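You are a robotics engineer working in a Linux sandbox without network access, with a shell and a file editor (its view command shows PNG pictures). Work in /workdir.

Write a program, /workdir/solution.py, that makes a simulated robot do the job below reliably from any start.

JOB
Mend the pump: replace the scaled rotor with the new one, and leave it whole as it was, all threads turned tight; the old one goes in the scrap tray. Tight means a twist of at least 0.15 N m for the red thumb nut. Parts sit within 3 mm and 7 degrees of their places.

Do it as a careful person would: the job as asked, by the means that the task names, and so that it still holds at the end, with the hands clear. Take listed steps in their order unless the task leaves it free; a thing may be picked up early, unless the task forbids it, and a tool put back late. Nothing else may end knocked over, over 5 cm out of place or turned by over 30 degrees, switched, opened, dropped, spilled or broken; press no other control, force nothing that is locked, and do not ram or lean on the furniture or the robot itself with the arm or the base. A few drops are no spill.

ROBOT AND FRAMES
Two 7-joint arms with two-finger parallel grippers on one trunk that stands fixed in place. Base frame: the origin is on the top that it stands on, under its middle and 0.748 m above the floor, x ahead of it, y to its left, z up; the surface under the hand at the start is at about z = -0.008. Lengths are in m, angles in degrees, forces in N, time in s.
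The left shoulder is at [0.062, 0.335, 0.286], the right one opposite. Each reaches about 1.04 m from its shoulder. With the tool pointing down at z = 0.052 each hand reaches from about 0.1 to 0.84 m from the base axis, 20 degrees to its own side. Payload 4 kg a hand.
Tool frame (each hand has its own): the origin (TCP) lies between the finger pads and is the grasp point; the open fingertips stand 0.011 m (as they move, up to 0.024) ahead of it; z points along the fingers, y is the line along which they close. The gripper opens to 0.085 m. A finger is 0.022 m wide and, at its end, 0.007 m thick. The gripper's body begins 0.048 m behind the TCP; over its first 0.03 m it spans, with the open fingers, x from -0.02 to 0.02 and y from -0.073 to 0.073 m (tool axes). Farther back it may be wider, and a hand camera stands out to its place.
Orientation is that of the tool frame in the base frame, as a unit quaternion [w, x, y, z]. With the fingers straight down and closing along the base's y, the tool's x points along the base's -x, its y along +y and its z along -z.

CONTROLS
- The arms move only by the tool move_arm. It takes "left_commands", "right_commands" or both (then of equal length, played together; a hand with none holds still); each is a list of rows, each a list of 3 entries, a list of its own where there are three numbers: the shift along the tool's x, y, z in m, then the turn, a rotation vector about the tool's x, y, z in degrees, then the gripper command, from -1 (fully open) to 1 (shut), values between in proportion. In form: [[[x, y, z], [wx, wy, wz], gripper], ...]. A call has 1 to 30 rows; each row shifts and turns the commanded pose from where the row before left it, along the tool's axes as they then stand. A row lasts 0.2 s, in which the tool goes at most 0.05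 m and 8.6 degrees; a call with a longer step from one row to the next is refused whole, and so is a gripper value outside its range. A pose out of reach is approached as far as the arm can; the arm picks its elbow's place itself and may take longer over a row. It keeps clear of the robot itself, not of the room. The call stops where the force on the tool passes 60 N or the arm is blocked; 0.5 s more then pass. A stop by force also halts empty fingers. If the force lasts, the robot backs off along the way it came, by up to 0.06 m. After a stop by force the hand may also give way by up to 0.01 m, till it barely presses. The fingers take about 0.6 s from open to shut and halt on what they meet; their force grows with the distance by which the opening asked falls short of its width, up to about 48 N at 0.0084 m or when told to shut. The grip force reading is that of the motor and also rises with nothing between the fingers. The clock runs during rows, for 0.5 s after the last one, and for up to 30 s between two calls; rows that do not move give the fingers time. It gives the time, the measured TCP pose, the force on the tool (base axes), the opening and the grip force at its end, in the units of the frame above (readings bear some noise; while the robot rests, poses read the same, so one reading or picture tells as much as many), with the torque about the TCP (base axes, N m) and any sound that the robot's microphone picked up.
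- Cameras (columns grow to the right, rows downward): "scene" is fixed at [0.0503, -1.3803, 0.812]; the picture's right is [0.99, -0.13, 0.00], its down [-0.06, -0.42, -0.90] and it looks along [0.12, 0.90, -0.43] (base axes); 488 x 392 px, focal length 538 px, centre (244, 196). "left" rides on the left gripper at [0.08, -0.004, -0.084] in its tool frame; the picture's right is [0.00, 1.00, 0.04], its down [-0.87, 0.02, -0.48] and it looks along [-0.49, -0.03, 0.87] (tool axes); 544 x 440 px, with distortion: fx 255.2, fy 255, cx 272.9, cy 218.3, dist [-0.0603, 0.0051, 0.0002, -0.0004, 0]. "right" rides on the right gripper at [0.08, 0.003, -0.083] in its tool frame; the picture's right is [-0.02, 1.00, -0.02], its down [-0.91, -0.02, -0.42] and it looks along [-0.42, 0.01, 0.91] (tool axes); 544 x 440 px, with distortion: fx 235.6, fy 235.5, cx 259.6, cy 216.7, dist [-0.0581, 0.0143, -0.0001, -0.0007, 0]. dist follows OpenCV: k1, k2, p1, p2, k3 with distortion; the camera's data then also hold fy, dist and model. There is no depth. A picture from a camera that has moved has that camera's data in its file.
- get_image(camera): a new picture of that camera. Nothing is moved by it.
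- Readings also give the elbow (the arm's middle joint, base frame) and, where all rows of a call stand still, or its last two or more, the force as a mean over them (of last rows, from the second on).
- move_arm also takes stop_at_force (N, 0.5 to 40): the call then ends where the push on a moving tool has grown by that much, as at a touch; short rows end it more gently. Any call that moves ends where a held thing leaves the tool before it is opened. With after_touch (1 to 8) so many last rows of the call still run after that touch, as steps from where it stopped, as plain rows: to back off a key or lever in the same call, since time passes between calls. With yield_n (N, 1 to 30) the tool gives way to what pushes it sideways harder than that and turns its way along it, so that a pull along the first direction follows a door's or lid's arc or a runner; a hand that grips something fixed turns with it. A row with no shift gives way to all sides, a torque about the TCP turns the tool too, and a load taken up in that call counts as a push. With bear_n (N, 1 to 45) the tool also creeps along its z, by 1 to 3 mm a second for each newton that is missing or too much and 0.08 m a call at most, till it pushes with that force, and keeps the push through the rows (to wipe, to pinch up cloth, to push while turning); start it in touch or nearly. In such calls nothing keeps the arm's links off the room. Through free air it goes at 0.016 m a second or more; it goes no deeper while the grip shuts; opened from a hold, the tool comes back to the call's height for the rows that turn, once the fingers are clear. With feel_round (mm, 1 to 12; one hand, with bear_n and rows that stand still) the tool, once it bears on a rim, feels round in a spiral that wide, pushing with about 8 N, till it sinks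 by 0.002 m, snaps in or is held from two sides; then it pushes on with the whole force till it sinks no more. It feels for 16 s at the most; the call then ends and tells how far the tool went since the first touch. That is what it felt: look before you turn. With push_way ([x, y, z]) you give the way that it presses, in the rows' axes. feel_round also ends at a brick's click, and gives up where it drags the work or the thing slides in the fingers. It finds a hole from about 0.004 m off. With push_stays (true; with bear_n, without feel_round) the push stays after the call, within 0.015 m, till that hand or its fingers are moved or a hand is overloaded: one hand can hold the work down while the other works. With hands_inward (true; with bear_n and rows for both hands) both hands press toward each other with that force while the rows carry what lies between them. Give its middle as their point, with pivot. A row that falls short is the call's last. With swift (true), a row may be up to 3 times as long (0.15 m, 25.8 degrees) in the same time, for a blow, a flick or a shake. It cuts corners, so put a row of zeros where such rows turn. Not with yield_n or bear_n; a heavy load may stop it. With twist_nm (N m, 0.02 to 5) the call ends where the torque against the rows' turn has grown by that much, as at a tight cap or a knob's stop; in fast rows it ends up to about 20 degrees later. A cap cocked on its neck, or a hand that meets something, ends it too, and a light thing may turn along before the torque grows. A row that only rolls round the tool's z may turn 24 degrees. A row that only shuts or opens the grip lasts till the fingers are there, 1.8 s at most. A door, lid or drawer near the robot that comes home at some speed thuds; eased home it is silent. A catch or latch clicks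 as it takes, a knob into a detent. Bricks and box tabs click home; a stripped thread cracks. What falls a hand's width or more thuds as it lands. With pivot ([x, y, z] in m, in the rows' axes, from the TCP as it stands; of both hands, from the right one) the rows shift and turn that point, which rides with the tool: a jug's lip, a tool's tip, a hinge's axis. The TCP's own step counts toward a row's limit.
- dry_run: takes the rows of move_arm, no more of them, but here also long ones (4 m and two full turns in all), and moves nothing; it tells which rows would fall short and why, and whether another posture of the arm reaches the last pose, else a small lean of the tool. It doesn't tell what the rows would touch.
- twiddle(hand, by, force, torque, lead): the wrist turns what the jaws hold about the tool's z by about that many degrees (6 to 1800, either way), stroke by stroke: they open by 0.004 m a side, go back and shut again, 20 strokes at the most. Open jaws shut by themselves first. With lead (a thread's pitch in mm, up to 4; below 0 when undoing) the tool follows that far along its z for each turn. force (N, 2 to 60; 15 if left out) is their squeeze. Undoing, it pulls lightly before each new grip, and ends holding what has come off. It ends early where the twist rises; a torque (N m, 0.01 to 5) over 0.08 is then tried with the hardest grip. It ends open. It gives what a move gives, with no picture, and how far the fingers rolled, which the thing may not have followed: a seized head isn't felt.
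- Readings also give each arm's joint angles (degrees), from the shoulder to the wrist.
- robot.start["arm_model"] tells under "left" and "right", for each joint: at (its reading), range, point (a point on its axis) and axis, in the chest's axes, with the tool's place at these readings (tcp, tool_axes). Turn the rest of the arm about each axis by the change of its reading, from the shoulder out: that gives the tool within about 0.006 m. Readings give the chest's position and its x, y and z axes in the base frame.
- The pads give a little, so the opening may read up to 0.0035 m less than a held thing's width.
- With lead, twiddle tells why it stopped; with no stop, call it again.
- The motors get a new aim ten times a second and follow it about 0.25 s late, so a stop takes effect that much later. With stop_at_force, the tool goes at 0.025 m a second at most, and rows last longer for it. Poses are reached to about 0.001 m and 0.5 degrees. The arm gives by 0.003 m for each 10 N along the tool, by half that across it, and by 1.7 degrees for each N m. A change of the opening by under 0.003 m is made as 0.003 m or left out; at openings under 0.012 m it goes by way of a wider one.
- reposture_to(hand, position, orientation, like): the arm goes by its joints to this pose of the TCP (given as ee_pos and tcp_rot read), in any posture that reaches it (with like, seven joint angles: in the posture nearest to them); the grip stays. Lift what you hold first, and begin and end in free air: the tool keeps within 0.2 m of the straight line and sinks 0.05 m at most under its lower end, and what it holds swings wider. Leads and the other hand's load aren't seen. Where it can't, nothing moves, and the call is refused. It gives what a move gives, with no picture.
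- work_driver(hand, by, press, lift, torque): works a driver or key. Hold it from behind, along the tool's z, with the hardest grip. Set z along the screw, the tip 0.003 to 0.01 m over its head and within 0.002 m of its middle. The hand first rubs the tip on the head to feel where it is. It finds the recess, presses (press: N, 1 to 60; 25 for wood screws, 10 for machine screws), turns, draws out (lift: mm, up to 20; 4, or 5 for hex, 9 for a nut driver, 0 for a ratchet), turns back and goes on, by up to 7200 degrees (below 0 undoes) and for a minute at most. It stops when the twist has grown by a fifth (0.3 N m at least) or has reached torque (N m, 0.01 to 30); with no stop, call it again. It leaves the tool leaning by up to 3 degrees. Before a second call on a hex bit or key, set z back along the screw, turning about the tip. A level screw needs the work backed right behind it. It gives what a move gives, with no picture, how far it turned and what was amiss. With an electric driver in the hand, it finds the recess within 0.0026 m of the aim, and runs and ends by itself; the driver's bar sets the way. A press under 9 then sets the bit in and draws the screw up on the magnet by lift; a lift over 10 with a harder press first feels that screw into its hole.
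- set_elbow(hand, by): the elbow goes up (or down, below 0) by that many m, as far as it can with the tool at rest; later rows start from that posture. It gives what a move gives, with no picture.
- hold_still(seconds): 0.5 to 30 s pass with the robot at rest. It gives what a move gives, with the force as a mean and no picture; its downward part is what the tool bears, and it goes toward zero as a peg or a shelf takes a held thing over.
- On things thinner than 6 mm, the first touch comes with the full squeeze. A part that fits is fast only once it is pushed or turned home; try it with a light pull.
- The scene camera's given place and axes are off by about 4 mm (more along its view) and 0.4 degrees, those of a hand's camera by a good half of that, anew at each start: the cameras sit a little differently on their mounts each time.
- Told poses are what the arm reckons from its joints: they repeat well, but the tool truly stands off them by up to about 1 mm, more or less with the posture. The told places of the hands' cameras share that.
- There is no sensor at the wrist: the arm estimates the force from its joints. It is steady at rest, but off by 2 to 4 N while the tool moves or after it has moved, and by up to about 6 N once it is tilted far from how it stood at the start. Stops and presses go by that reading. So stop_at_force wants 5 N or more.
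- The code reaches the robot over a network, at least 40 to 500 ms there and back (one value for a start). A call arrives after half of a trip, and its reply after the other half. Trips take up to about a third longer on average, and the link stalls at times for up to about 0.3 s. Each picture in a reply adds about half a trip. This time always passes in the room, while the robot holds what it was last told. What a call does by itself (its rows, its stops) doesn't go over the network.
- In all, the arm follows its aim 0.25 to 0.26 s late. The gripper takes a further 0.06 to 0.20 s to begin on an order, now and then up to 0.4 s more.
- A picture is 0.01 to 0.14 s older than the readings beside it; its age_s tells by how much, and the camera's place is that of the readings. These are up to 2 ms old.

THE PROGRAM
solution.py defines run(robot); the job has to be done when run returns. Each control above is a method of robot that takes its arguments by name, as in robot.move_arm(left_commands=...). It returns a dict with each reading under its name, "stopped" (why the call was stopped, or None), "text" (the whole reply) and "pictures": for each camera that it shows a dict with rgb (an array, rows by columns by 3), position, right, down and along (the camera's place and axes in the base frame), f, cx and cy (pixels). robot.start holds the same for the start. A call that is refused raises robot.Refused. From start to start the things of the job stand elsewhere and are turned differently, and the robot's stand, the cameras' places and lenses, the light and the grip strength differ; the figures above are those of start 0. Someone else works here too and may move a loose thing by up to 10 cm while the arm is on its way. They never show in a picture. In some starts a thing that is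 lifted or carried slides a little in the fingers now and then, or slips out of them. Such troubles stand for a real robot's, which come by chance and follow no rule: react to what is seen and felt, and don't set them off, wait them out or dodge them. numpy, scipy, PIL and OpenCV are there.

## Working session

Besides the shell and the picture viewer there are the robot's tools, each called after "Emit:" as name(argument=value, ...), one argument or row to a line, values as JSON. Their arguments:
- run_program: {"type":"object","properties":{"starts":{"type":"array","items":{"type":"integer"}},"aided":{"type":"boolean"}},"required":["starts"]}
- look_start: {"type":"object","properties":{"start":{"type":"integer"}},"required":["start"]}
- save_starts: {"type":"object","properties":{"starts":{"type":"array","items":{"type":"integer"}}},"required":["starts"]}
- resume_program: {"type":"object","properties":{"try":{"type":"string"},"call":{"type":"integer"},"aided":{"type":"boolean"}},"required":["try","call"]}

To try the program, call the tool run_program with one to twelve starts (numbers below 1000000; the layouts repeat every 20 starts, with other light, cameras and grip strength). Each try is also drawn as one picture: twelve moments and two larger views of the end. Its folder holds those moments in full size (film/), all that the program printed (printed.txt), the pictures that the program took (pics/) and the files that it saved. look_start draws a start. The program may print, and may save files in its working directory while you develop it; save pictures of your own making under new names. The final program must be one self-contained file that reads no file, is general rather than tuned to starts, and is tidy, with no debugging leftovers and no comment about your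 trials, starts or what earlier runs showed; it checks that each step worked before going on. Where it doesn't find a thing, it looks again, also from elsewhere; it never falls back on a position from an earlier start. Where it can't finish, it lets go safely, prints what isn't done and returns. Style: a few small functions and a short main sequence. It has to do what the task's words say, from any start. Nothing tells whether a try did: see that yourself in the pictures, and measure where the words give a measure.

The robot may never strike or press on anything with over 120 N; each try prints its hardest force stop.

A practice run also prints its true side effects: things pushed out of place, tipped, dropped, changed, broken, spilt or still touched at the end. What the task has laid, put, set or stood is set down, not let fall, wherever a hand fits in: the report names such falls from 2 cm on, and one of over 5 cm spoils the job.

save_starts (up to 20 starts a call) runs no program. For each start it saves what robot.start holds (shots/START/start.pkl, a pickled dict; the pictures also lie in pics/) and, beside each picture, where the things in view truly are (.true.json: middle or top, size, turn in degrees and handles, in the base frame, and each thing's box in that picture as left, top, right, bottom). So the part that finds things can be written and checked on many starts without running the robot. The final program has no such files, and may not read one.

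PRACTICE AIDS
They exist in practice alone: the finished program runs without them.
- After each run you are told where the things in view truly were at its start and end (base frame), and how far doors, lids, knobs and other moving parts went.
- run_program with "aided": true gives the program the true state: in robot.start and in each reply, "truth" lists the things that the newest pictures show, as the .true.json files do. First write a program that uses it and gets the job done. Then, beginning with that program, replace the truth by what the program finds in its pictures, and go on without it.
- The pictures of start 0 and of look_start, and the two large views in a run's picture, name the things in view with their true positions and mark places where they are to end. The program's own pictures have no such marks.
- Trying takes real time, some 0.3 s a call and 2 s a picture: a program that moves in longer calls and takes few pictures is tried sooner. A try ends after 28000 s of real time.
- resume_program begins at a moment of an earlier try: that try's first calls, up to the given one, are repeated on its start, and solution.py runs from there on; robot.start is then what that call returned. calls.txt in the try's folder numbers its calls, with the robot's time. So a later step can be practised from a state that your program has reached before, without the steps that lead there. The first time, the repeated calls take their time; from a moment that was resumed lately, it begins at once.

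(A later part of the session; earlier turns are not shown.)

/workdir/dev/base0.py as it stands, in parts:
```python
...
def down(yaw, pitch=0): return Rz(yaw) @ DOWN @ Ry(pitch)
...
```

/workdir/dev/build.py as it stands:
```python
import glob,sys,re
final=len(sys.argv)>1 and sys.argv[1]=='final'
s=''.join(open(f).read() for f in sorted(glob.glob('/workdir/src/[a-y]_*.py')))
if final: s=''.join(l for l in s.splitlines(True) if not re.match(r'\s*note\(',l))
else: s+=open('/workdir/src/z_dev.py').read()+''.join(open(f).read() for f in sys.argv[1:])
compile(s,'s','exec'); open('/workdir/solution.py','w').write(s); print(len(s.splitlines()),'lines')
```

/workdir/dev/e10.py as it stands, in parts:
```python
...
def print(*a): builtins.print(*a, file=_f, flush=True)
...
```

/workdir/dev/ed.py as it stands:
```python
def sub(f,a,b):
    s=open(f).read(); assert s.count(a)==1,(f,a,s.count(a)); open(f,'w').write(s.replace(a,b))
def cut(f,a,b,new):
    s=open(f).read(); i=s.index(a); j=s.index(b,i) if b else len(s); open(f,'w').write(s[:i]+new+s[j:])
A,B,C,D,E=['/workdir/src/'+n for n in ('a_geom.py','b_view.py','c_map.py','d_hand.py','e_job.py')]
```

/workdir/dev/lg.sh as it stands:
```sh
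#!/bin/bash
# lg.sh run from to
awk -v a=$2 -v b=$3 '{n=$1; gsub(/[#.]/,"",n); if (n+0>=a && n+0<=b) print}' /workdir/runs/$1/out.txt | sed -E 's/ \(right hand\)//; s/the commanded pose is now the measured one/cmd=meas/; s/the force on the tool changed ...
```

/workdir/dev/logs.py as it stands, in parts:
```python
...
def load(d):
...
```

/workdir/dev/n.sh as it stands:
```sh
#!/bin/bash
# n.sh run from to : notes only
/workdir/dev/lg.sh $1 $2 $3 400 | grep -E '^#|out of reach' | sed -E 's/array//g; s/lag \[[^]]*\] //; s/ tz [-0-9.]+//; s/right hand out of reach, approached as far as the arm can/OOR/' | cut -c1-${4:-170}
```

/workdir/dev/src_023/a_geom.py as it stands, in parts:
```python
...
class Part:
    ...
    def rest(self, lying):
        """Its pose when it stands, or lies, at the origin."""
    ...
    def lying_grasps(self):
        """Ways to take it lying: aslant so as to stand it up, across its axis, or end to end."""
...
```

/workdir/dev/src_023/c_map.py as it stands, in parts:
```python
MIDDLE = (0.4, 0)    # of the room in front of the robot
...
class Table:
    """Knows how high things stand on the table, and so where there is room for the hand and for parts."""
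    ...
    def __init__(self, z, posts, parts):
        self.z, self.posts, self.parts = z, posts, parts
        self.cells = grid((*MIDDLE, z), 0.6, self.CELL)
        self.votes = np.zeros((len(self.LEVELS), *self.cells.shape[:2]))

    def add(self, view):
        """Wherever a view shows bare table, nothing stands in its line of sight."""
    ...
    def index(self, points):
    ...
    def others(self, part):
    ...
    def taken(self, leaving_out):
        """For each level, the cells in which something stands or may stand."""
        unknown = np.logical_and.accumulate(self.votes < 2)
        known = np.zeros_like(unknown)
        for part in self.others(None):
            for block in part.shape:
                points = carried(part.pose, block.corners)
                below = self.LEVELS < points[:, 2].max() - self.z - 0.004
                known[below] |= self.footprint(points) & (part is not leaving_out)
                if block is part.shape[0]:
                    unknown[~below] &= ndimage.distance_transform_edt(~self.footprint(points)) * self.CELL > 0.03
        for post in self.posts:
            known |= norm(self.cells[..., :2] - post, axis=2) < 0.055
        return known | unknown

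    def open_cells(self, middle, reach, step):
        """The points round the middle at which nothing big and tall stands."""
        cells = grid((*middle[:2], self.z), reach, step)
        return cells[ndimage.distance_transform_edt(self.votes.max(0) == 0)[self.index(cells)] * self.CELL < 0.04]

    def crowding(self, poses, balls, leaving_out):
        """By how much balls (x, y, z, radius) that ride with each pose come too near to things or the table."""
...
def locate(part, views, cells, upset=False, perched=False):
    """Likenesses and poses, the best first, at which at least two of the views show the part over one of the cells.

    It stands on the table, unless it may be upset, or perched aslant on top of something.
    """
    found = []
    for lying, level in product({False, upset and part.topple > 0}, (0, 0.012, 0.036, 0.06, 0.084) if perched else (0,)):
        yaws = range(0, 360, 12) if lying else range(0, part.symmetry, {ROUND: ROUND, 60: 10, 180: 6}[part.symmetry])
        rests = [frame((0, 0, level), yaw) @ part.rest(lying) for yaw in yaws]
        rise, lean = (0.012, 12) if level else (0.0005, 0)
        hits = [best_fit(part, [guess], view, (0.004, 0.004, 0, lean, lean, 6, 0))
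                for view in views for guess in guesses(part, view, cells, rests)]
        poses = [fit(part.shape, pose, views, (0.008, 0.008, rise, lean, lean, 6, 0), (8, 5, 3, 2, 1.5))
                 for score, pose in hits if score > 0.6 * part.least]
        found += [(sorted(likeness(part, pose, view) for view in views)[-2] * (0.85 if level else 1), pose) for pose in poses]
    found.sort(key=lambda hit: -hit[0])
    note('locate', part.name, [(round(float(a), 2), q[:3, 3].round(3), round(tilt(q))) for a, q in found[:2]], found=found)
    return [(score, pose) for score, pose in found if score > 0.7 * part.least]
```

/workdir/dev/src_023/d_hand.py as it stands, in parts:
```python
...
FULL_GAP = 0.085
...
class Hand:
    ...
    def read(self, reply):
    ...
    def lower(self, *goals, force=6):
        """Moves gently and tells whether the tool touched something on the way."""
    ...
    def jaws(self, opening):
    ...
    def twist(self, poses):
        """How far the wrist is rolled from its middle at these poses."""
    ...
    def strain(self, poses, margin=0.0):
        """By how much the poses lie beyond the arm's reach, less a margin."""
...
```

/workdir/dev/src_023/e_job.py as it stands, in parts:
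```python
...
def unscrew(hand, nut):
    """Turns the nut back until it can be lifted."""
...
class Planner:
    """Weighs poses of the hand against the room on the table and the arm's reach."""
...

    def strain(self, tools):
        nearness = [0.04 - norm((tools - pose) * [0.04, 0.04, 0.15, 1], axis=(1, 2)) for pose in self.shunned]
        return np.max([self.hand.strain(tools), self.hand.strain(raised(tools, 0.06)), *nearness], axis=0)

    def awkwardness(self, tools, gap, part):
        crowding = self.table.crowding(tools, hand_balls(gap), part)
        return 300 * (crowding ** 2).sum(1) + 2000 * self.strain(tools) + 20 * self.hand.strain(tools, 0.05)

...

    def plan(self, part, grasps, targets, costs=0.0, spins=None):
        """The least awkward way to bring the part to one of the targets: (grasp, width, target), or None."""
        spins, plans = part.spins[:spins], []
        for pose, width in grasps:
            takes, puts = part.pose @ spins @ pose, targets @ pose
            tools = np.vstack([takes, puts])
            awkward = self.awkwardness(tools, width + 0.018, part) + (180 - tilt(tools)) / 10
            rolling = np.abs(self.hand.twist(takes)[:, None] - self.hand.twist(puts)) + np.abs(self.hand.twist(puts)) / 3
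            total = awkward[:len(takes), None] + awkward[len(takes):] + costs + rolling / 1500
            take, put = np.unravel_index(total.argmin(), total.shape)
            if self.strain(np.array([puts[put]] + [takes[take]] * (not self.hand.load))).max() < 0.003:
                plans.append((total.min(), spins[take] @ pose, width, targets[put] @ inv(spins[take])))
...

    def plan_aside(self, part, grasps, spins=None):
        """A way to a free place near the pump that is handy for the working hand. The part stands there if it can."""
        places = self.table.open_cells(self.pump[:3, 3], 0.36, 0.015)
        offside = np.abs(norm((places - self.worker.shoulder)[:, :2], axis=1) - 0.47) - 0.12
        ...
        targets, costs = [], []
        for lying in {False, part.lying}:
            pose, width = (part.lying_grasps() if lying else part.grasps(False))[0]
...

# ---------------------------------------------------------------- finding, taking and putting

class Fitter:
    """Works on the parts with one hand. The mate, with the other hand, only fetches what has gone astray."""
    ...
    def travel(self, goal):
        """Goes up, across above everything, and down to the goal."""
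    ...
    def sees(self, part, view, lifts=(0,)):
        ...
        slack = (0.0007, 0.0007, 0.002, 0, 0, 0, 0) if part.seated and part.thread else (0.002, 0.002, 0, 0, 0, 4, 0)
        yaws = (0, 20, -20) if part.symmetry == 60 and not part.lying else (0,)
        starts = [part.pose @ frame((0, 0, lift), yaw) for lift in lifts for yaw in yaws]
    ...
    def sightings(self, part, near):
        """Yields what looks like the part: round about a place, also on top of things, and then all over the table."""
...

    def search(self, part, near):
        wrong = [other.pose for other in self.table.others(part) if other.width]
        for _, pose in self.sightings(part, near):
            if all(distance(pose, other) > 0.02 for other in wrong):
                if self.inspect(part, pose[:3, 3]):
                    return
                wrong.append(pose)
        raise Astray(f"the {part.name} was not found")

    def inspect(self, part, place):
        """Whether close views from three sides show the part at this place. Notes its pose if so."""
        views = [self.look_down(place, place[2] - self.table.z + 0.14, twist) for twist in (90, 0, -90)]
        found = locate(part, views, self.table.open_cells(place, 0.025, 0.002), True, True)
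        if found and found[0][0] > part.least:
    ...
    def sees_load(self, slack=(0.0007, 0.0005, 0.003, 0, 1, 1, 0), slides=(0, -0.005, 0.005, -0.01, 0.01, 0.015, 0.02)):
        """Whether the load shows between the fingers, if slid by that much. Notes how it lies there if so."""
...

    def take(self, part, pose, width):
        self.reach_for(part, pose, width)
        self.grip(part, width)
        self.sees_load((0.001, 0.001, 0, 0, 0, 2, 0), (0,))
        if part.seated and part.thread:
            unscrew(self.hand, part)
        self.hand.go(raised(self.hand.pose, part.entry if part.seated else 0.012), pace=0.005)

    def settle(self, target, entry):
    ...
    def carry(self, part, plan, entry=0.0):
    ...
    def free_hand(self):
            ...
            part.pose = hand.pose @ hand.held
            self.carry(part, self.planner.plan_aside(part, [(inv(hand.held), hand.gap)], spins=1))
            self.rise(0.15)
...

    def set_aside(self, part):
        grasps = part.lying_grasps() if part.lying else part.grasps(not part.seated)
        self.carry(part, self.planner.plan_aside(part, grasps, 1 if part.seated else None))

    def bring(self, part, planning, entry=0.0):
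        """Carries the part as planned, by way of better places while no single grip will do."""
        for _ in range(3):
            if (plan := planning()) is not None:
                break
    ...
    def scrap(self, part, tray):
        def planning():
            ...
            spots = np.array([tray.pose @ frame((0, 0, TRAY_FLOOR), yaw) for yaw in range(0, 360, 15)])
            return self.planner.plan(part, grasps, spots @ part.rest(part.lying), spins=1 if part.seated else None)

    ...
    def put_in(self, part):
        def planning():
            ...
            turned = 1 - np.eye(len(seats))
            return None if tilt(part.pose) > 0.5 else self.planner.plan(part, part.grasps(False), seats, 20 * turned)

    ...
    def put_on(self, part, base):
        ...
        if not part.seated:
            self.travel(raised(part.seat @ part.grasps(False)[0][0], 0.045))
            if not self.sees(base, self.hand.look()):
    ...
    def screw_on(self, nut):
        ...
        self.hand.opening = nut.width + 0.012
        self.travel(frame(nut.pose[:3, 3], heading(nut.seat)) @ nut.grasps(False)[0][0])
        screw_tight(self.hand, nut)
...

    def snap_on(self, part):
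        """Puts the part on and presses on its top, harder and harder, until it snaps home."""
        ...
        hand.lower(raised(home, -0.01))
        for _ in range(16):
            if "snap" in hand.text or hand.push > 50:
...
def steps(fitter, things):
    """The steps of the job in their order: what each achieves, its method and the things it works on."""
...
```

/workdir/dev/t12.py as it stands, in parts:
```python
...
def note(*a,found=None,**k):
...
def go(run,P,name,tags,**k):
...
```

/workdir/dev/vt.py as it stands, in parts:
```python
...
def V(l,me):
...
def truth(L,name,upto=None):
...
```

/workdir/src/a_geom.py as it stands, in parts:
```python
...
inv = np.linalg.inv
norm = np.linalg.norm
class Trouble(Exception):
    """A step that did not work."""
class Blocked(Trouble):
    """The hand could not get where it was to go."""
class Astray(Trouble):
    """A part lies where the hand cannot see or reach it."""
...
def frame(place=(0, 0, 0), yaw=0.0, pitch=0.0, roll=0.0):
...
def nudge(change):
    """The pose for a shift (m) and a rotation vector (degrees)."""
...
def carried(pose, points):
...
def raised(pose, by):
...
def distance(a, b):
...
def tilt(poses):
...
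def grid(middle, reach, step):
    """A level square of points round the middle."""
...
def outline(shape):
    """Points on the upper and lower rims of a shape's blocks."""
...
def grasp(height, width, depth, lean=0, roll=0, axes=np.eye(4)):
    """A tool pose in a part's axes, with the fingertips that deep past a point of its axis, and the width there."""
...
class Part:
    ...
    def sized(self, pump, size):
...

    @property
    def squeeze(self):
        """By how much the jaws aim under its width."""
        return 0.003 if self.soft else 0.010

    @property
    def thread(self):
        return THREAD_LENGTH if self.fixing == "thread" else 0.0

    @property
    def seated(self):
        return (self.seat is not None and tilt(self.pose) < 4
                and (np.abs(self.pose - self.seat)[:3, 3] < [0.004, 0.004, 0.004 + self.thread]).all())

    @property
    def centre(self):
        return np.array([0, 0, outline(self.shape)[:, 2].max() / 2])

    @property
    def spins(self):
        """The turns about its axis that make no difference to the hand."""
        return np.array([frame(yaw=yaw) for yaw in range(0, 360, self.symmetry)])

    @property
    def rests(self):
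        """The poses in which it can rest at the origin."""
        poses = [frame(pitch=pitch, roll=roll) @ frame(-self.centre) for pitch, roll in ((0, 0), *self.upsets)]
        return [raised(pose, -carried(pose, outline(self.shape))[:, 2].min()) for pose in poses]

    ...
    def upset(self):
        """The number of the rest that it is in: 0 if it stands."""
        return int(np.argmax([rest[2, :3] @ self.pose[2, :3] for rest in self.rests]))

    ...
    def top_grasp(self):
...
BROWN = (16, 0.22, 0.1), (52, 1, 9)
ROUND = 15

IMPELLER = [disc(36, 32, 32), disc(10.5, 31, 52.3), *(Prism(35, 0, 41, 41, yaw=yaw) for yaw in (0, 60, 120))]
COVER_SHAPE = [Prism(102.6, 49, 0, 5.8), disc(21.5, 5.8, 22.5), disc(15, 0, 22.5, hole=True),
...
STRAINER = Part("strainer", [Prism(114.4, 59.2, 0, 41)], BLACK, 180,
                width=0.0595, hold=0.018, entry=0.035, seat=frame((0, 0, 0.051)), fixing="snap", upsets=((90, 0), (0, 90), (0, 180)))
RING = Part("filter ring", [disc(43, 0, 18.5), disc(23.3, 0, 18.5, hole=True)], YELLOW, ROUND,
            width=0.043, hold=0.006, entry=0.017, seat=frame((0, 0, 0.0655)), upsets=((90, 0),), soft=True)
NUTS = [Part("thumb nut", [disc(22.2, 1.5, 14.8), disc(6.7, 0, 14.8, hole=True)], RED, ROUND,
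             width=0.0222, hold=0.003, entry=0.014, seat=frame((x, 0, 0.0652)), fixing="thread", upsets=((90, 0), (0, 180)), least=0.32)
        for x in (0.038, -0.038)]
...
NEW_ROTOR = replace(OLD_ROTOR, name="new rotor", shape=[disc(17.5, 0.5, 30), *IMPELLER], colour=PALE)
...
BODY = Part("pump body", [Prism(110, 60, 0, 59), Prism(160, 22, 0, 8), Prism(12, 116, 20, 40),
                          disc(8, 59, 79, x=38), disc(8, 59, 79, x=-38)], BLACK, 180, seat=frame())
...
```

```bash
cd /workdir && PYTHONPATH=dev python - <<'E'
from ed import *
sub(A,'''        return int(np.argmax([rest[2, :3] @ self.pose[2, :3] for rest in self.rests]))''',
'''        ups = (self.pose @ self.spins)[:, 2, :3]
        return int(np.argmax([(ups @ rest[2, :3]).max() for rest in self.rests]))''')
cut(A,'''    @property
    def grasps(self):''','''BLACK =''','''    @property
    def flip(self):
        return frame(2 * self.centre, roll=180)

    @property
    def grasps(self):
        """All ways to take it. The first ones lead on from each of its rests in turn."""
        block, length = max(self.shape, key=lambda prism: prism.corner), 2 * self.centre[2]
        waist = max(block.top - 0.004, 0.015), max(self.width, 2 * block.corner)
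        shank = 0.4 * self.shape[0].top, 2 * self.shape[0].corner
        grasps = [self.top_grasp]
        if not block.corner:    # a box is tumbled by its edges
            for roll, (height, width) in zip((0, -90, 180, 90), [(length, self.width), (self.width, length)] * 2):
                grasps.append(grasp(height / 2, width, 0.018, -45, axes=frame((-block.core[0], 0, length / 2), roll=roll)))
        elif self.upsets:       # a round thing is taken aslant, across, or end to end
            ends = [frame(), self.flip] if UPSIDE_DOWN in self.upsets else [frame()]
            grasps += [grasp(*waist, 0.004, lean, axes=end) for lean, end in product((-55, -45, -65), ends)]
            grasps += [grasp(*at, 0.005, *turn) for at, *turn in product((waist, shank), (-75, -90, -105), (0, 180))]
            grasps += [grasp(length / 2, length, 0.005, -90, roll) for roll in (-90, 90)]
        return grasps + [grasp(*waist, 0.007, lean) for lean in (-35, -25, -15, 15, 25)]


''')
sub(A,'ROUND = 15\n','ROUND = 15\nUPSIDE_DOWN = 0, 180\n')
sub(A,'(0, 90), (0, 180)))','(0, 90), UPSIDE_DOWN))')
sub(A,'((90, 0), (0, 180)), least','((90, 0), UPSIDE_DOWN), least')

sub(C,'''    for lying, level in product({False, upset and part.topple > 0}, (0, 0.012, 0.036, 0.06, 0.084) if perched else (0,)):
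        yaws = range(0, 360, 12) if lying else range(0, part.symmetry, {ROUND: ROUND, 60: 10, 180: 6}[part.symmetry])
        rests = [frame((0, 0, level), yaw) @ part.rest(lying) for yaw in yaws]
''','''    ways = [rest for rest in part.rests if tilt(rest) < (120 if upset else 1)]
    for way, level in product(ways, (0, 0.012, 0.036, 0.06, 0.084) if perched else (0,)):
        yaws = np.arange(0, 359, 11.6) if tilt(way) else range(0, part.symmetry, {ROUND: ROUND, 60: 10, 180: 6}[part.symmetry])
        rests = [frame((0, 0, level), yaw) @ way for yaw in yaws]
''')
sub(C,'''        for post in self.posts:
            known |= norm(self.cells[..., :2] - post, axis=2) < 0.055
        return known | unknown
''','''        return known | unknown | self.posts
''')
sub(C,'''        self.z, self.posts, self.parts = z, posts, parts
        self.cells = grid((*MIDDLE, z), 0.6, self.CELL)
''','''        self.z, self.parts = z, parts
        self.cells = grid((*MIDDLE, z), 0.6, self.CELL)
        self.posts = norm(self.cells[..., None, :2] - posts, axis=-1).min(-1) < 0.055
''')
sub(C,'''        cells = grid((*middle[:2], self.z), reach, step)
        return cells[ndimage.distance_transform_edt(self.votes.max(0) == 0)[self.index(cells)] * self.CELL < 0.04]
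''','''        cells = grid((*middle[:2], self.z), reach, step)
        shut = self.posts | (ndimage.distance_transform_edt(self.votes.max(0) == 0) * self.CELL > 0.04)
        return cells[~shut[self.index(cells)]]
''')

cut(E,'''    def strain(self, tools):''','''    def awkwardness''','''    def strain(self, tools):
        """By how much tool poses are out of reach, shunned, or too far from pointing down."""
        nearness = [0.04 - norm((tools - pose) * [0.04, 0.04, 0.15, 1], axis=(1, 2)) for pose in self.shunned]
        askew = np.maximum(np.abs(tools[:, 2, 1]) - 0.45, tools[:, 2, 2] + 0.3) / 10
        return np.max([self.hand.strain(tools), self.hand.strain(raised(tools, 0.06)), askew, *nearness], axis=0)

''')
cut(E,'''    def plan(self, part, grasps''','''        places = self.table.open_cells(self.pump''','''    def plan(self, part, targets, costs=0.0, from_above=False):
        """The least awkward way to bring the part to one of the targets: (grasp, width, target), or None."""
        hand, plans = self.hand, []
        grasps = [(inv(hand.held), hand.gap)] if hand.load else [part.top_grasp] if from_above or part.seated else part.grasps
        spins = part.spins[:1] if hand.load or part.seated else part.spins
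        for pose, width in grasps:
            takes, puts = part.pose @ spins @ pose, targets @ pose
            if not hand.load and self.strain(takes).min() > 0.003:
                continue
            taking, putting = (self.awkwardness(tools, width + 0.018, part) + (180 - tilt(tools)) / 10 for tools in (takes, puts))
            rolling = np.abs(hand.twist(takes)[:, None] - hand.twist(puts)) + np.abs(hand.twist(puts)) / 3
            total = taking[:, None] + putting + costs + rolling / 1500
            take, put = np.unravel_index(total.argmin(), total.shape)
            if self.strain(np.array([puts[put]] + [takes[take]] * (not hand.load))).max() < 0.003:
                plans.append((total.min(), spins[take] @ pose, width, targets[put] @ inv(spins[take])))
        note('plan', part.name, [(round(float(p[0]), 1), round(180 - tilt(p[1])), round(p[2] * 1e3), round(tilt(p[3]))) for p in sorted(plans, key=lambda p: p[0])[:3]])
        return min(plans, key=lambda plan: plan[0])[1:] if plans else None

    def plan_aside(self, part):
        """A way to a free place near the pump that is handy for the working hand, with the part as near upright as may be."""
''')
cut(E,'''        for lying in {False, part.lying}:''','''

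# ---------------------------------------------------------------- finding''','''        for upset, (rest, (pose, width)) in enumerate(zip(part.rests[:part.upset + 1], part.grasps)):
            footprint = np.vstack([carried(rest, outline(part.shape))[::6, :2], [0, 0]])
            crowding = self.table.crowding(spots, np.insert(footprint, [2, 2], [0.015, 0.012], axis=1), part).max(1)
            targets.append(spots @ rest)
            costs.append(np.repeat(remote, len(turns)) + 1500 * crowding ** 2 + 15 * upset
                         + self.awkwardness(targets[-1] @ pose, width + 0.018, part) / 2)
        return self.plan(part, np.vstack(targets), np.hstack(costs))
''')
sub(E,'and not part.lying else','and not part.upset else')
cut(E,'''    def search(self, part, near):''','''    def inspect''','''    def search(self, part, near):
        wrong = [carried(other.pose, other.centre) for other in self.table.others(part) if other.width]
        part.tumbled = True
        for _, pose in self.sightings(part, near):
            place = carried(pose, part.centre)
            if norm(np.subtract(wrong, place), axis=1).min() > 0.014:
                with suppress(Blocked):
                    if self.inspect(part, place):
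                        return
                wrong.append(place)
        raise Astray(f"the {part.name} was not found")

''')
sub(E,'''        self.hand.go(raised(self.hand.pose, part.entry if part.seated else 0.012), pace=0.005)
''','''        hand.go(raised(hand.pose, part.entry if part.seated else 0.012), pace=0.005)
        if part.soft and self.sees_load(slides=(0, -0.006, -0.012)) and distance(hand.pose @ hand.held, part.pose) < 0.005:
            hand.load = None
            hand.jaws(width + 0.018)
            raise Blocked(f"the {part.name} did not come along")
''')
sub(E,'''    def take(self, part, pose, width):
''','''    def take(self, part, pose, width):
        hand = self.hand
''')
sub(E,'unscrew(self.hand, part)','unscrew(hand, part)')
sub(E,'self.planner.plan_aside(part, [(inv(hand.held), hand.gap)], spins=1)','self.planner.plan_aside(part)')
cut(E,'''    def set_aside(self, part):''','''    def bring''','''    def set_aside(self, part):
        """Stands the part in a free place. From one that has fallen over, that can take several grips."""
        for _ in range(3):
            self.carry(part, self.planner.plan_aside(part))
            if not part.upset:
                return

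''')
sub(E,'''            grasps = part.lying_grasps() if part.lying else part.grasps(not part.seated)
''','')
sub(E,'self.planner.plan(part, grasps, spots @ part.rest(part.lying), spins=1 if part.seated else None)','self.planner.plan(part, spots @ part.rests[part.upset])')
sub(E,'self.planner.plan(part, part.grasps(False), seats, 20 * turned)','self.planner.plan(part, seats, 20 * turned, from_above=True)')
sub(E,'part.grasps(False)[0][0]','part.top_grasp[0]')
sub(E,'nut.grasps(False)[0][0]','nut.top_grasp[0]')
cut(E,'''    def snap_on(self, part):''','''        for _ in range(16):''','''    def feel_top(self, part):
        """Sets the fingertips on the middle of the part. Tells whether they found a top there."""
        pose, self.hand.opening = grasp(part.shape[0].top, 0.02, 0)
        touch = min(part.pose @ part.spins @ pose, key=lambda tool: abs(self.hand.twist(tool)))
        self.travel(raised(touch, 0.025))
        return self.hand.lower(raised(touch, -0.012))

    def snap_on(self, part):
        """Puts the part on, open side down, and presses on its top, harder and harder, until it snaps home."""
        hand = self.hand
        if part.tumbled and not part.seated:
            if tilt(part.pose) > 0.5:
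                self.set_aside(part)
            if not self.feel_top(part):
                part.pose = part.pose @ part.flip
        self.put_in(part)
        home = part.seat @ grasp(part.shape[0].top, 0.02, 0)[0]
        if not self.feel_top(part):
            raise Trouble(f"the {part.name} was not felt on the pump")
''')
E
cat > dev/drop.py <<'E'

# ---- practice only: lets go of carried parts, to exercise the recovery
_DROP = dict(rng=None, armed=False, count=0)
_CHANCE = {'strainer': .45, 'filter ring': .15, 'thumb nut': .35, 'cover': .2, 'scaled rotor': .3, 'new rotor': .3}
_put, _play = Fitter.put, Hand.play
def _dput(self, *a):
    if _DROP['rng'] is None: _DROP['rng'] = np.random.default_rng(int(abs(self.table.z) * 1e9) % 99991)
    _DROP['armed'] = _DROP['count'] < 3 and self.hand.side == 'right' and _DROP['rng'].random() < _CHANCE[self.hand.load.name] * (0.3 if self.hand.load.tumbled else 1)
    _DROP['z'] = self.table.z
    try: return _put(self, *a)
    finally: _DROP['armed'] = False
def _dplay(self, steps, **o):
    if not (_DROP['armed'] and self.load and not o and len(steps) > 4): return _play(self, steps, **o)
    rng = _DROP['rng']; end = self.pose
    for s in steps: end = end @ s
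    rising = end[2, 3] - self.pose[2, 3] > 0.04
    if end[2, 3] < _DROP['z'] + .11 or (rising and rng.random() < .6): return _play(self, steps, **o)
    k = int(rng.integers(2 if rising else 1, len(steps) - 1)); was = self.opening
    _DROP['armed'] = False; _DROP['count'] += 1
    lean = nudge(np.r_[0, 0, 0, np.clip(rng.normal(0, 4, 2), -6, 6), 0])
    _play(self, steps[:k] + [lean] * 2)
    self.opening = min(FULL_GAP, self.gap + .02)
    _play(self, steps[k:k + 1] + [frame()] * 3)
    self.opening = was
    _play(self, [inv(lean)] * 2 + [frame()] * 3)
    note('DROPPED', self.load.name, self.pose[:3, 3])
    if self.load.soft: return _play(self, steps[k + 1:])
    return 'left the tool'
Fitter.put, Hand.play = _dput, _dplay
E
python dev/build.py dev/drop.py; cat dev/t12.py
```

```text
1323 lines
from vt import *
import time,vt
R={}
def note(*a,found=None,**k):
    if found is not None: R['f']=found
vt.note=note
def go(run,P,name,tags,**k):
    L=load(run); me=cam([l for l in L if l.get('side','right')=='right'][-1]['error'])
    x=[l for l in open('/workdir/runs/%s/out.txt'%run) if ' pump [' in l][0]; size=float(x.split(']')[1].split()[0]); z=float(x.split('[')[1].split(']')[0].split()[2])-.051*size
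    for l in L[:9]: V(l,me)
    K=[l for l in L if l['tag'] in tags]; vs=[V(l,me) for l in K]; part=P.sized(frame(),size)
    ts=[t for l in K for t in l['truth'] if t['name']==name]
    t0=time.time(); locate(part,vs,grid((.4,0,z),.55,.0025).reshape(-1,3),**k); out=[];seen=[]
    for s,q in R['f']:
        c=carried(q,[0,0,max(p.top for p in part.shape)/2]); t=min(ts,key=lambda t:norm(t['centre']-c))
        if all(norm(c-o)>.004 for o in seen): seen.append(c); out.append('%.2f e%.0f t%.0f/%s'%(s,1e3*norm(c-t['centre']),tilt(q),t['tilt']))
    print(run,tags,out[:6],'%.0fs'%(time.time()-t0),flush=True); return part,vs,R['f']
if __name__=='__main__':
    part,vs,F=go('022_start16',NUTS[0],'red thumb nut',(362,364,366),upset=True,perched=True)
    part,v2,F=go('022_start16',NUTS[0],'red thumb nut',(358,360),upset=True,perched=True)
    q=[q for s,q in F if tilt(q)>60 and q[1,3]<0][0]; print([round(likeness(part,q,v),2) for v in vs+v2]); mont([overlay2(v,part.shape,q) for v in vs+v2],5)
    go('019_start8',OLD_ROTOR,'scaled rotor',(289,291,293),upset=True,perched=True)
    go('022_start15',NEW_ROTOR,'new rotor',(345,347,349),upset=True,perched=True)
```

```bash
cd /workdir && PYTHONPATH=dev python - <<'E'
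from ed import *
sub(A,'''for pitch, roll in ((0, 0), *self.upsets)]
        return [raised(''','''for pitch, roll in self.upsets]
        return [frame()] + [raised(''')
E
cd dev; cat > t13.py <<'E'
from t12 import *
import types
def world(run,start):
    L=load(run); st=pickle.load(open('/workdir/shots/%d/start.pkl'%start,'rb')); h=Hand(types.SimpleNamespace(start=st),'right'); h.camera.error=L[20]['error']
    x=[l for l in open('/workdir/runs/%s/out.txt'%run) if ' pump [' in l][0]; size=float(x.split(']')[1].split()[0]); p=np.array(x.split('[')[1].split(']')[0].split(),float)-[0,0,.051*size]
    pump=frame(p,truth(L,'pump strainer')['yaw']); body=BODY.sized(pump,size); body.pose=body.seat
    T=Table(p[2],[*h.posts,h.shoulder[:2]],[body])
    for l in L[:9]: T.add(V(l,h.camera))
    return Planner(h,h,T,pump),pump,size
if __name__=='__main__':
    go('023_start8',STRAINER,'pump strainer',(830,832,834),upset=True)
    part,vs,F=go('023_start8',STRAINER,'pump strainer',(836,838,840),upset=True)
    P,pump,size=world('023_start8',8); vt.note=lambda *a,**k: print(*a)
    for X,k in ((STRAINER,2),(STRAINER,3),(NUTS[0],2),(NEW_ROTOR,1),(RING,1)):
        s=X.sized(pump,size); s.pose=frame((.38,.13,P.table.z),40)@s.rests[k]; P.table.parts[1:]=[s]
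        for i in range(3):
            t0=time.time(); g,w,t=P.plan_aside(s); print('  ',s.upset,'take',round(180-tilt(s.pose@g)),'put',round(180-tilt(t@g)),(t@g)[:3,3],'%.1fs'%(time.time()-t0)); s.pose=t
            if not s.upset: break
E
OMP_NUM_THREADS=1 python t13.py
```

```text
023_start8 (830, 832, 834) ['0.68 e0 t90/90', '0.26 e10 t0/90', '0.16 e14 t0/90', '0.12 e72 t0/90', '0.12 e37 t90/90', '0.12 e238 t90/90'] 18s
023_start8 (836, 838, 840) ['0.58 e0 t90/90', '0.18 e12 t0/90', '0.09 e46 t90/90', '0.07 e10 t0/90', '0.03 e73 t0/90', '0.00 e412 t90/90'] 10s
plan strainer [(25.2, 90, 39, 90)]
   2 take 45 put 45 [ 0.3412 -0.0139  0.1022] 0.3s
plan strainer [(9.2, 35, 56, 0), (9.3, 45, 56, 0), (9.8, 25, 56, 0)]
   1 take 55 put 35 [0.4189 0.0215 0.0356] 0.6s
plan strainer [(27.2, 135, 56, 90)]
   3 take 45 put 45 [ 0.3817 -0.021   0.1   ] 0.5s
plan strainer [(9.2, 45, 56, 0), (10.9, 35, 56, 0), (11.2, 25, 56, 0)]
   1 take 45 put 45 [0.4308 0.0721 0.0304] 0.6s
plan thumb nut [(24.4, 115, 21, 90), (24.4, 125, 21, 90), (28.5, 135, 21, 90)]
   2 take 65 put 25 [ 0.3084 -0.0423  0.0193] 0.6s
plan thumb nut [(9.2, 55, 21, 0), (9.2, 65, 21, 0), (10.5, 25, 21, 0)]
   1 take 35 put 55 [ 0.4096 -0.0243  0.0171] 2.0s
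plan new rotor [(7.8, 65, 34, 0), (7.9, 55, 34, 0), (15.4, 75, 34, 75)]
   1 take 10 put 65 [0.3975 0.0349 0.025 ] 1.0s
plan filter ring [(10.1, 65, 41, 0), (15.2, 90, 41, 90), (15.2, 90, 18, 90)]
   1 take 25 put 65 [0.4274 0.0956 0.0133] 1.0s
```

```bash
cd /workdir && PYTHONPATH=dev python - <<'E'
from ed import *
sub(E,'''            taking, putting = (self.awkwardness(tools, width + 0.018, part) + (180 - tilt(tools)) / 10 for tools in (takes, puts))
''','''            taking, putting = (self.awkwardness(tools, width + 0.018, part) + np.interp(tilt(tools), [90, 135, 180], [12, 4.5, 0])
                               for tools in (takes, puts))
''')
E
python dev/build.py dev/drop.py
```

```text
1324 lines
```

Emit:
run_program(
  starts=[22,28,30,32,33,34,35,36,37,38,39,20],
  aided=true,
)

```text
start 22: the program ran to its end; ended at 719 s after 397 calls; force stops 0; side effects: none; picture: runs/024_start22/film.png
truly, at the start (base frame, m): new rotor middle [0.277, 0.37, 0.019], turned 5.0 degrees; pump strainer middle [0.329, 0.065, 0.063], turned -93.0 degrees; scrap tray top [0.326, -0.281, -0.002], turned -96.0 degrees; pump leaflet middle [0.571, -0.055, 0.119], turned -104.0 degrees; rotor stand middle [0.286, 0.289, 0.005], turned -160.0 degrees; scrap tray middle [0.326, -0.281, 0.006], turned -96.0 degrees; black stand middle [0.481, -0.412, 0.005], turned -152.0 degrees
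truly, at the end (base frame, m): new rotor middle [0.277, 0.37, 0.019], turned 5.0 degrees; pump cover middle [0.328, 0.065, 0.062], turned -93.0 degrees; filter ring middle [0.314, -0.084, 0.003], turned -93.0 degrees; pump strainer middle [0.209, 0.14, 0.014], turned -93.0 degrees; scrap tray top [0.326, -0.281, -0.002], turned -96.0 degrees
Stopped, as the thumb nut is not where it was. Not done: thumb nut off; cover off; scaled rotor into the scrap tray; new rotor into the pump; cover on; thumb nut on and tight; thumb nut on and tight; filter ring on; strainer on

start 28: the program ran to its end; ended at 1585 s after 923 calls; force stops 0; side effects: none; picture: runs/024_start28/film.png
truly, at the start (base frame, m): new rotor middle [0.18, 0.152, 0.015], turned -10.0 degrees; pump strainer middle [0.276, 0.112, 0.058], turned -85.0 degrees; scrap tray top [0.207, -0.235, -0.006], turned -116.0 degrees; rotor stand middle [0.198, 0.329, 0.0], turned 164.0 degrees; pump leaflet middle [0.671, 0.104, 0.118], turned -80.0 degrees; black stand middle [0.529, -0.239, 0.0], turned 145.0 degrees; scrap tray middle [0.207, -0.235, 0.002], turned -116.0 degrees
truly, at the end (base frame, m): pump strainer middle [0.276, 0.112, 0.058], turned -85.0 degrees; scaled rotor middle [0.208, -0.233, 0.019], turned -131.0 degrees; scrap tray top [0.207, -0.235, -0.006], turned -116.0 degrees

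start 30: the program ran to its end; ended at 1620 s after 945 calls; force stops 0; side effects: none; picture: runs/024_start30/film.png
truly, at the start (base frame, m): new rotor middle [0.268, 0.187, 0.024], turned 68.0 degrees; pump strainer middle [0.239, 0.047, 0.065], turned -87.0 degrees; scrap tray top [0.368, -0.209, 0.004], turned -70.0 degrees; pump leaflet middle [0.558, -0.093, 0.131], turned -92.0 degrees; scrap tray middle [0.368, -0.209, 0.012], turned -70.0 degrees; rotor stand middle [0.164, 0.265, 0.01], turned -143.0 degrees
truly, at the end (base frame, m): new rotor middle [0.239, 0.047, 0.04], turned -147.0 degrees; pump strainer middle [0.239, 0.047, 0.065], turned -87.0 degrees; scaled rotor middle [0.366, -0.209, 0.027], turned -106.0 degrees; scrap tray top [0.368, -0.209, 0.004], turned -70.0 degrees

start 32: the program ran to its end; ended at 1368 s after 738 calls; force stops 0; side effects: none; picture: runs/024_start32/film.png
truly, at the start (base frame, m): new rotor middle [0.558, 0.093, 0.022], turned -113.0 degrees; pump cover middle [0.49, -0.003, 0.064], turned 179.0 degrees; pump strainer middle [0.49, -0.003, 0.065], turned 179.0 degrees; scrap tray top [0.265, 0.045, 0.002], turned -179.0 degrees; pump leaflet middle [0.385, -0.291, 0.123], turned 158.0 degrees; scrap tray middle [0.265, 0.045, 0.01], turned -179.0 degrees; rotor stand middle [0.714, 0.043, 0.008], turned 52.0 degrees
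truly, at the end (base frame, m): new rotor middle [0.491, -0.003, 0.039], turned -121.0 degrees; pump cover middle [0.491, -0.003, 0.064], turned 179.0 degrees; filter ring middle [0.491, -0.004, 0.068], turned -178.0 degrees; red thumb nut middle [0.526, -0.004, 0.066], turned -104.0 degrees; red thumb nut middle [0.455, -0.003, 0.066], turned -165.0 degrees; pump strainer middle [0.503, 0.12, 0.017], turned 150.0 degrees; scaled rotor middle [0.264, 0.041, 0.026], turned -156.0 degrees; scrap tray top [0.265, 0.045, 0.002], turned -179.0 degrees
Stopped, as the strainer is not where it was. Not done: strainer on

start 33: the program ran to its end; ended at 1048 s after 544 calls; force stops 0; side effects: none; picture: runs/024_start33/film.png
truly, at the start (base frame, m): new rotor middle [0.374, 0.192, 0.023], turned -175.0 degrees; pump strainer middle [0.298, 0.125, 0.067], turned -89.0 degrees; scrap tray top [0.264, -0.166, 0.002], turned -126.0 degrees; pump leaflet middle [0.646, 0.179, 0.122], turned -104.0 degrees; rotor stand middle [0.257, 0.351, 0.008], turned 19.0 degrees; scrap tray middle [0.264, -0.166, 0.01], turned -126.0 degrees; black stand middle [0.571, -0.284, 0.008], turned -134.0 degrees
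truly, at the end (base frame, m): new rotor middle [0.374, 0.192, 0.023], turned -175.0 degrees; filter ring middle [0.268, -0.009, 0.006], turned -96.0 degrees; red thumb nut middle [0.448, 0.111, 0.005], turned 137.0 degrees; pump strainer middle [0.418, 0.004, 0.017], turned -89.0 degrees; scaled rotor middle [0.298, 0.125, 0.039], turned -89.0 degrees; scrap tray top [0.264, -0.166, 0.002], turned -126.0 degrees
Stopped, as the fingers missed the cover. Not done: cover off; scaled rotor into the scrap tray; new rotor into the pump; cover on; thumb nut on and tight; thumb nut on and tight; filter ring on; strainer on

start 34: the program ran to its end; ended at 1414 s after 875 calls; force stops 0; side effects: none; picture: runs/024_start34/film.png
truly, at the start (base frame, m): new rotor middle [0.345, 0.064, 0.02], turned -96.0 degrees; pump strainer middle [0.235, 0.106, 0.062], turned -97.0 degrees; scrap tray top [0.27, -0.208, -0.001], turned -108.0 degrees; rotor stand middle [0.289, 0.309, 0.006], turned 121.0 degrees; pump leaflet middle [0.596, 0.042, 0.121], turned -85.0 degrees; scrap tray middle [0.27, -0.208, 0.007], turned -108.0 degrees; black stand middle [0.359, -0.378, 0.006], turned 177.0 degrees
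truly, at the end (base frame, m): new rotor middle [0.236, 0.106, 0.036], turned -37.0 degrees; pump strainer middle [0.235, 0.106, 0.062], turned -97.0 degrees; scaled rotor middle [0.255, -0.246, 0.014], turned 5.0 degrees; scrap tray top [0.273, -0.212, -0.001], turned -108.0 degrees

start 35: the program ran to its end; ended at 1455 s after 857 calls; force stops 0; side effects: none; picture: runs/024_start35/film.png
truly, at the start (base frame, m): new rotor middle [0.337, 0.158, 0.017], turned 171.0 degrees; pump strainer middle [0.291, 0.046, 0.061], turned -92.0 degrees; scrap tray top [0.182, -0.004, -0.004], turned -91.0 degrees; pump leaflet middle [0.533, 0.106, 0.122], turned -77.0 degrees; scrap tray middle [0.182, -0.004, 0.004], turned -91.0 degrees; rotor stand middle [0.24, 0.264, 0.002], turned 163.0 degrees
truly, at the end (base frame, m): new rotor middle [0.291, 0.046, 0.034], turned -93.0 degrees; pump strainer middle [0.291, 0.046, 0.061], turned -92.0 degrees; scaled rotor middle [0.182, -0.004, 0.021], turned -92.0 degrees; scrap tray top [0.182, -0.004, -0.004], turned -91.0 degrees

start 36: the program ran to its end; ended at 1300 s after 760 calls; force stops 0; side effects: none; picture: runs/024_start36/film.png
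truly, at the start (base frame, m): new rotor middle [0.351, -0.1, 0.027], turned -142.0 degrees; pump cover middle [0.487, 0.028, 0.073], turned 4.0 degrees; pump strainer middle [0.487, 0.028, 0.074], turned 4.0 degrees; scrap tray top [0.653, 0.025, 0.003], turned 31.0 degrees; pump leaflet middle [0.559, 0.347, 0.122], turned 16.0 degrees; rotor stand middle [0.331, 0.045, 0.01], turned -31.0 degrees; scrap tray middle [0.653, 0.025, 0.011], turned 31.0 degrees
truly, at the end (base frame, m): new rotor middle [0.486, 0.028, 0.045], turned -175.0 degrees; pump cover middle [0.488, 0.028, 0.073], turned 4.0 degrees; pump strainer middle [0.487, 0.028, 0.074], turned 4.0 degrees; scaled rotor middle [0.652, 0.027, 0.03], turned 1.0 degrees; scrap tray top [0.653, 0.025, 0.003], turned 31.0 degrees

start 37: the program ran to its end; ended at 1933 s after 950 calls; force stops 0; side effects: none; picture: runs/024_start37/film.png
truly, at the start (base frame, m): new rotor middle [0.672, 0.064, 0.024], turned -120.0 degrees; pump cover middle [0.499, 0.043, 0.066], turned 7.0 degrees; pump strainer middle [0.499, 0.043, 0.067], turned 7.0 degrees; scrap tray top [0.8, -0.057, 0.003], turned 6.0 degrees; pump leaflet middle [0.545, 0.289, 0.127], turned 24.0 degrees; rotor stand middle [0.339, 0.026, 0.009], turned -128.0 degrees
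truly, at the end (base frame, m): new rotor middle [0.498, 0.044, 0.04], turned -174.0 degrees; pump cover middle [0.499, 0.043, 0.065], turned 6.0 degrees; pump strainer middle [0.499, 0.043, 0.067], turned 7.0 degrees; scaled rotor middle [0.804, -0.055, 0.027], turned 7.0 degrees; scrap tray top [0.8, -0.057, 0.003], turned 6.0 degrees

start 38: the program ran to its end; ended at 1337 s after 828 calls; force stops 0; side effects: none; picture: runs/024_start38/film.png
truly, at the start (base frame, m): new rotor middle [0.223, 0.055, 0.021], turned 148.0 degrees; pump cover middle [0.343, -0.013, 0.067], turned 6.0 degrees; filter ring middle [0.343, -0.013, 0.071], turned 6.0 degrees; pump strainer middle [0.343, -0.013, 0.068], turned 6.0 degrees; scrap tray top [0.606, -0.049, -0.002], turned 38.0 degrees; pump leaflet middle [0.406, 0.285, 0.119], turned 19.0 degrees; scrap tray middle [0.606, -0.049, 0.007], turned 38.0 degrees; black stand middle [0.803, 0.234, 0.006], turned -98.0 degrees
truly, at the end (base frame, m): pump cover middle [0.344, -0.012, 0.067], turned 5.0 degrees; filter ring middle [0.344, -0.012, 0.071], turned 6.0 degrees; pump strainer middle [0.343, -0.013, 0.068], turned 6.0 degrees; scaled rotor middle [0.605, -0.048, 0.025], turned -6.0 degrees; scrap tray top [0.606, -0.049, -0.002], turned 38.0 degrees

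start 39: the program ran to its end; ended at 1517 s after 899 calls; force stops 0; side effects: none; picture: runs/024_start39/film.png
truly, at the start (base frame, m): new rotor middle [0.426, 0.213, 0.02], turned -18.0 degrees; pump strainer middle [0.288, 0.067, 0.064], turned -89.0 degrees; scrap tray top [0.297, -0.103, -0.001], turned -79.0 degrees; pump leaflet middle [0.563, -0.064, 0.126], turned -90.0 degrees; scrap tray middle [0.297, -0.103, 0.007], turned -79.0 degrees; rotor stand middle [0.324, 0.256, 0.005], turned 141.0 degrees; black stand middle [0.511, -0.394, 0.005], turned 157.0 degrees
truly, at the end (base frame, m): new rotor middle [0.288, 0.067, 0.037], turned 151.0 degrees; pump strainer middle [0.288, 0.067, 0.064], turned -89.0 degrees; scaled rotor middle [0.299, -0.105, 0.024], turned -115.0 degrees; scrap tray top [0.3, -0.108, -0.001], turned -83.0 degrees

start 20: the program ran to its end; ended at 1626 s after 972 calls; force stops 0; side effects: none; picture: runs/024_start20/film.png
truly, at the start (base frame, m): new rotor middle [0.306, 0.306, 0.018], turned -29.0 degrees; pump strainer middle [0.224, 0.139, 0.064], turned -93.0 degrees; scrap tray top [0.301, -0.157, -0.004], turned -106.0 degrees; pump leaflet middle [0.559, 0.195, 0.117], turned -73.0 degrees; scrap tray middle [0.301, -0.157, 0.004], turned -106.0 degrees; rotor stand middle [0.233, 0.368, 0.003], turned -37.0 degrees
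truly, at the end (base frame, m): new rotor middle [0.224, 0.139, 0.035], turned -33.0 degrees; pump strainer middle [0.224, 0.139, 0.064], turned -93.0 degrees; scaled rotor middle [0.293, -0.158, 0.011], turned -144.0 degrees; scrap tray top [0.301, -0.157, -0.004], turned -106.0 degrees
```

```bash
cd /workdir/dev; cat > drops.py <<'E'
import pickle,glob,re,sys
for d in sorted(sum([glob.glob('/workdir/runs/%s*'%p) for p in sys.argv[1:]],[])):
    T=open(d+'/out.txt').read(); L=pickle.load(open(d+'/log.pkl','rb')); out=[]
    for n,k,rest in re.findall(r'#(\d+) (TROUBLE|DROPPED) (.*)',T):
        n=int(n); m=re.match(r'(?:the )?(.*?) (\[|slipped)',rest)
        if m and not (k=='TROUBLE' and out and out[-1].startswith('\n  D%d'%n)):
            name=m.group(1); key=name.split()[0 if 'rotor' in name else -1]
            a=[x for x in ([(round(t['centre'][2]*1e3),t['tilt']) for t in l['truth'] if key in t['name'] and 'centre' in t] for l in L if n+2<l['tag']<n+30) if x]
            out.append('\n  %s%d %s %s'%(k[0],n,name,max(a,key=len) if a else None))
        elif not m:
            s=re.sub(r'\b(the|a|is|in|its|it|to) ','',rest.strip())[:36]
            if out and out[-1].endswith(s): out[-1]=out[-1][:-len(s)]+'%d '%n+s
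            else: out.append('| %d %s'%(n,s))
    print(d.split('_')[-1],re.findall(r'DONE|FAILED|CRASH',T),*out)
E
python drops.py 024
```

```text
start20 ['DONE'] 
  D37 strainer [(12, 180)] 
  D398 scaled rotor [(8, 75)] | 424 436 fingers met something beside scaled  | 460 scaled rotor did not stay place 
  D478 new rotor None
start22 ['FAILED'] 
  D317 thumb nut [(1, 0), (4, 90)] 
  D349 thumb nut [(1, 0), (1, 0)] | 357 364 371 378 385 392 thumb nut not where was
start28 ['DONE'] 
  D331 thumb nut [(-3, 0), (-3, 0)] 
  D381 cover [(1, 0)] 
  D474 cover [(7, 17)]
start30 ['DONE'] 
  D159 thumb nut [(6, 180)] 
  D305 thumb nut [(6, 180), (6, 0)] | 337 thumb nut did not come rest place 
  D422 new rotor [(14, 75)] 
  T469 new rotor [(14, 75)] | 719 thumb nut not where was | 877 filter ring not where was
start32 ['FAILED'] | 643 strainer not where was 
  D674 strainer [(17, 180)] | 684 695 706 715 724 733 strainer not where was
start33 ['FAILED'] 
  D37 strainer [(26, 90)] | 60 strainer not where was 
  D129 filter ring None | 132 filter ring not fingers as was 
  D442 cover [(8, 180)] | 467 479 491 503 515 527 539 fingers missed cover
start34 ['DONE'] 
  D37 strainer [(14, 0)] 
  D386 scaled rotor [(14, 75)] 
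  D451 thumb nut [(2, 0), (2, 0)]
start35 ['DONE'] 
  D289 thumb nut [(-1, 0), (-1, 0)] 
  D337 cover [(3, 0)] 
  D408 new rotor [(7, 75)] | 809 strainer not where was
start36 ['DONE'] 
  D160 thumb nut [(76, 0), (10, 90)] 
  T370 cover [(11, 0)] 
  D417 thumb nut [(7, 0), (7, 180)] | 565 thumb nut not where was
start37 ['DONE'] 
  D187 thumb nut [(67, 0), (9, 90)] | 212 fingers missed thumb nut 
  D392 thumb nut None 
  D518 new rotor None | 732 thumb nut did not come rest place
start38 ['DONE'] 
  D382 thumb nut [(5, 90), (2, 0)] 
  D431 thumb nut [(2, 0), (2, 0)] 
  D460 thumb nut [(2, 0), (2, 0)]
start39 ['DONE'] 
  D187 thumb nut [(5, 90), (67, 0)] | 212 fingers missed thumb nut 
  D421 new rotor [(10, 75)] 
  D486 cover [(6, 0)] | 504 509 cover not fingers as was | 850 strainer not where was
```

```bash
cd /workdir; dev/n.sh 024_start22 349 366 130; echo; dev/n.sh 024_start32 674 697 130; echo; cd dev; python - <<'E'
import pickle,re
for s in (30,36,37,38,39):
    L=pickle.load(open('/workdir/runs/024_start%d/log.pkl'%s,'rb'))
    a=[(l['tag'],[(t['centre'],t['tilt']) for t in l['truth'] if 'nut' in t['name'] and 'centre' in t]) for l in L]
    a=[x for x in a if len(x[1])==2]; print(s,a[0][1],a[-1], [x[-25:] for x in re.findall(r'twists(.*)',open('/workdir/runs/024_start%d/out.txt'%s).read())])
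E
python show.py 024_start22 355 357 024_start32 678 682 684 024_start30 719 024_start36 565 024_start33 60 024_start39 504 509
```

```text
#349 DROPPED thumb nut [0.2886 0.029 0.1272] 
#349 TROUBLE the thumb nut slipped out of the fingers 
#351 hold thumb nut 0.0 [-0.1 -0. -1.2] 90.3 ERR [ 4.8 -3.1 124.5] yaw 1 tilt 0
#354 sees thumb nut 0.69 [ 1. -0.4 0. ] ERR [0. 0.5 0.1] yaw 1 tilt 0
#354 plan thumb nut [(1.1, 0, 21, 0), (3.8, 15, 21, 0), (4.0, 15, 21, 0)] 
#357 sees thumb nut 0.03 [ 0.1 -0.2 0. ] ERR [0.1 0.4 0.1] yaw 1 tilt 0
#357 TROUBLE the thumb nut is not where it was 
#361 sees thumb nut 0.69 [-0.1 0.2 0. ] ERR [-0.1 0.8 0.1] yaw 1 tilt 0
#361 plan thumb nut [(1.0, 0, 21, 0), (3.8, 15, 21, 0), (3.9, 15, 21, 0)] 
#364 sees thumb nut 0.05 [ 0.6 -0.6 0. ] ERR [0.5 0.2 0.1] yaw 1 tilt 0
#364 TROUBLE the thumb nut is not where it was 

#674 DROPPED strainer [ 0.4913 -0.0037 0.1315] 
#674 TROUBLE the strainer slipped out of the fingers 
#676 hold strainer 0.0 [ 0.3 -0.4 0.1] 0.4 ERR [ -11.7 -122.9 113. ] yaw 29 tilt 180
#679 sees strainer 0.32 [-1.1 -0.5 0. ] ERR [ -13. -123.7 -0.1] yaw 30 tilt 180
#682 plan strainer [(1.6, 0, 56, 0)] 
#684 sees strainer 0.26 [-1.6 -0.1 0. ] ERR [ -14.7 -123.8 -0.1] yaw 30 tilt 180
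#684 TROUBLE the strainer is not where it was 
#688 sees strainer 0.3 [-0.3 0. 0. ] ERR [ -13.3 -123.7 -0.1] yaw 30 tilt 180
#691 plan strainer [(1.6, 0, 56, 0)] 
#693 sees strainer 0.31 [-1.5 -0.3 0. ] ERR [ -14.8 -124. -0.1] yaw 30 tilt 180
#695 sees strainer 0.26 [0.4 0.2 0. ] ERR [ -14.4 -123.8 -0.1] yaw 30 tilt 180
#695 TROUBLE the strainer is not where it was 

30 [([0.237, 0.081, 0.067], 0), ([0.241, 0.012, 0.067], 0)] (915, [([0.237, 0.081, 0.066], 180), ([0.241, 0.012, 0.066], 0)]) [' 0.01  0.43  0.18  0.24] ', '-0.19  0.02  0.4   0.35] ']
36 [([0.447, 0.025, 0.076], 0), ([0.526, 0.031, 0.076], 0)] (733, [([0.447, 0.025, 0.075], 0), ([0.526, 0.031, 0.075], 180)]) ['-0.01 -0.01  0.52  0.68] ', ' 0.04  0.1   0.22  0.5 ] ']
37 [([0.463, 0.039, 0.067], 0), ([0.534, 0.047, 0.067], 0)] (924, [([0.463, 0.039, 0.067], 0), ([0.534, 0.047, 0.067], 180)]) ['-0.02  0.1   0.48  0.22] ', '-0.02  0.08  0.37  0.24] ']
38 [([0.304, -0.016, 0.071], 0), ([0.382, -0.009, 0.069], 0)] (800, [([0.304, -0.016, 0.069], 0), ([0.382, -0.009, 0.069], 0)]) [' 0.01  0.2   0.51  0.64] ', ' 0.02  0.07  0.24  0.33] ']
39 [([0.288, 0.103, 0.065], 0), ([0.289, 0.03, 0.067], 0)] (866, [([0.288, 0.103, 0.065], 0), ([0.289, 0.03, 0.065], 0)]) ['-0.02  0.02  0.25  0.26] ', ' 0.02 -0.02  0.25  0.21] ']
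```

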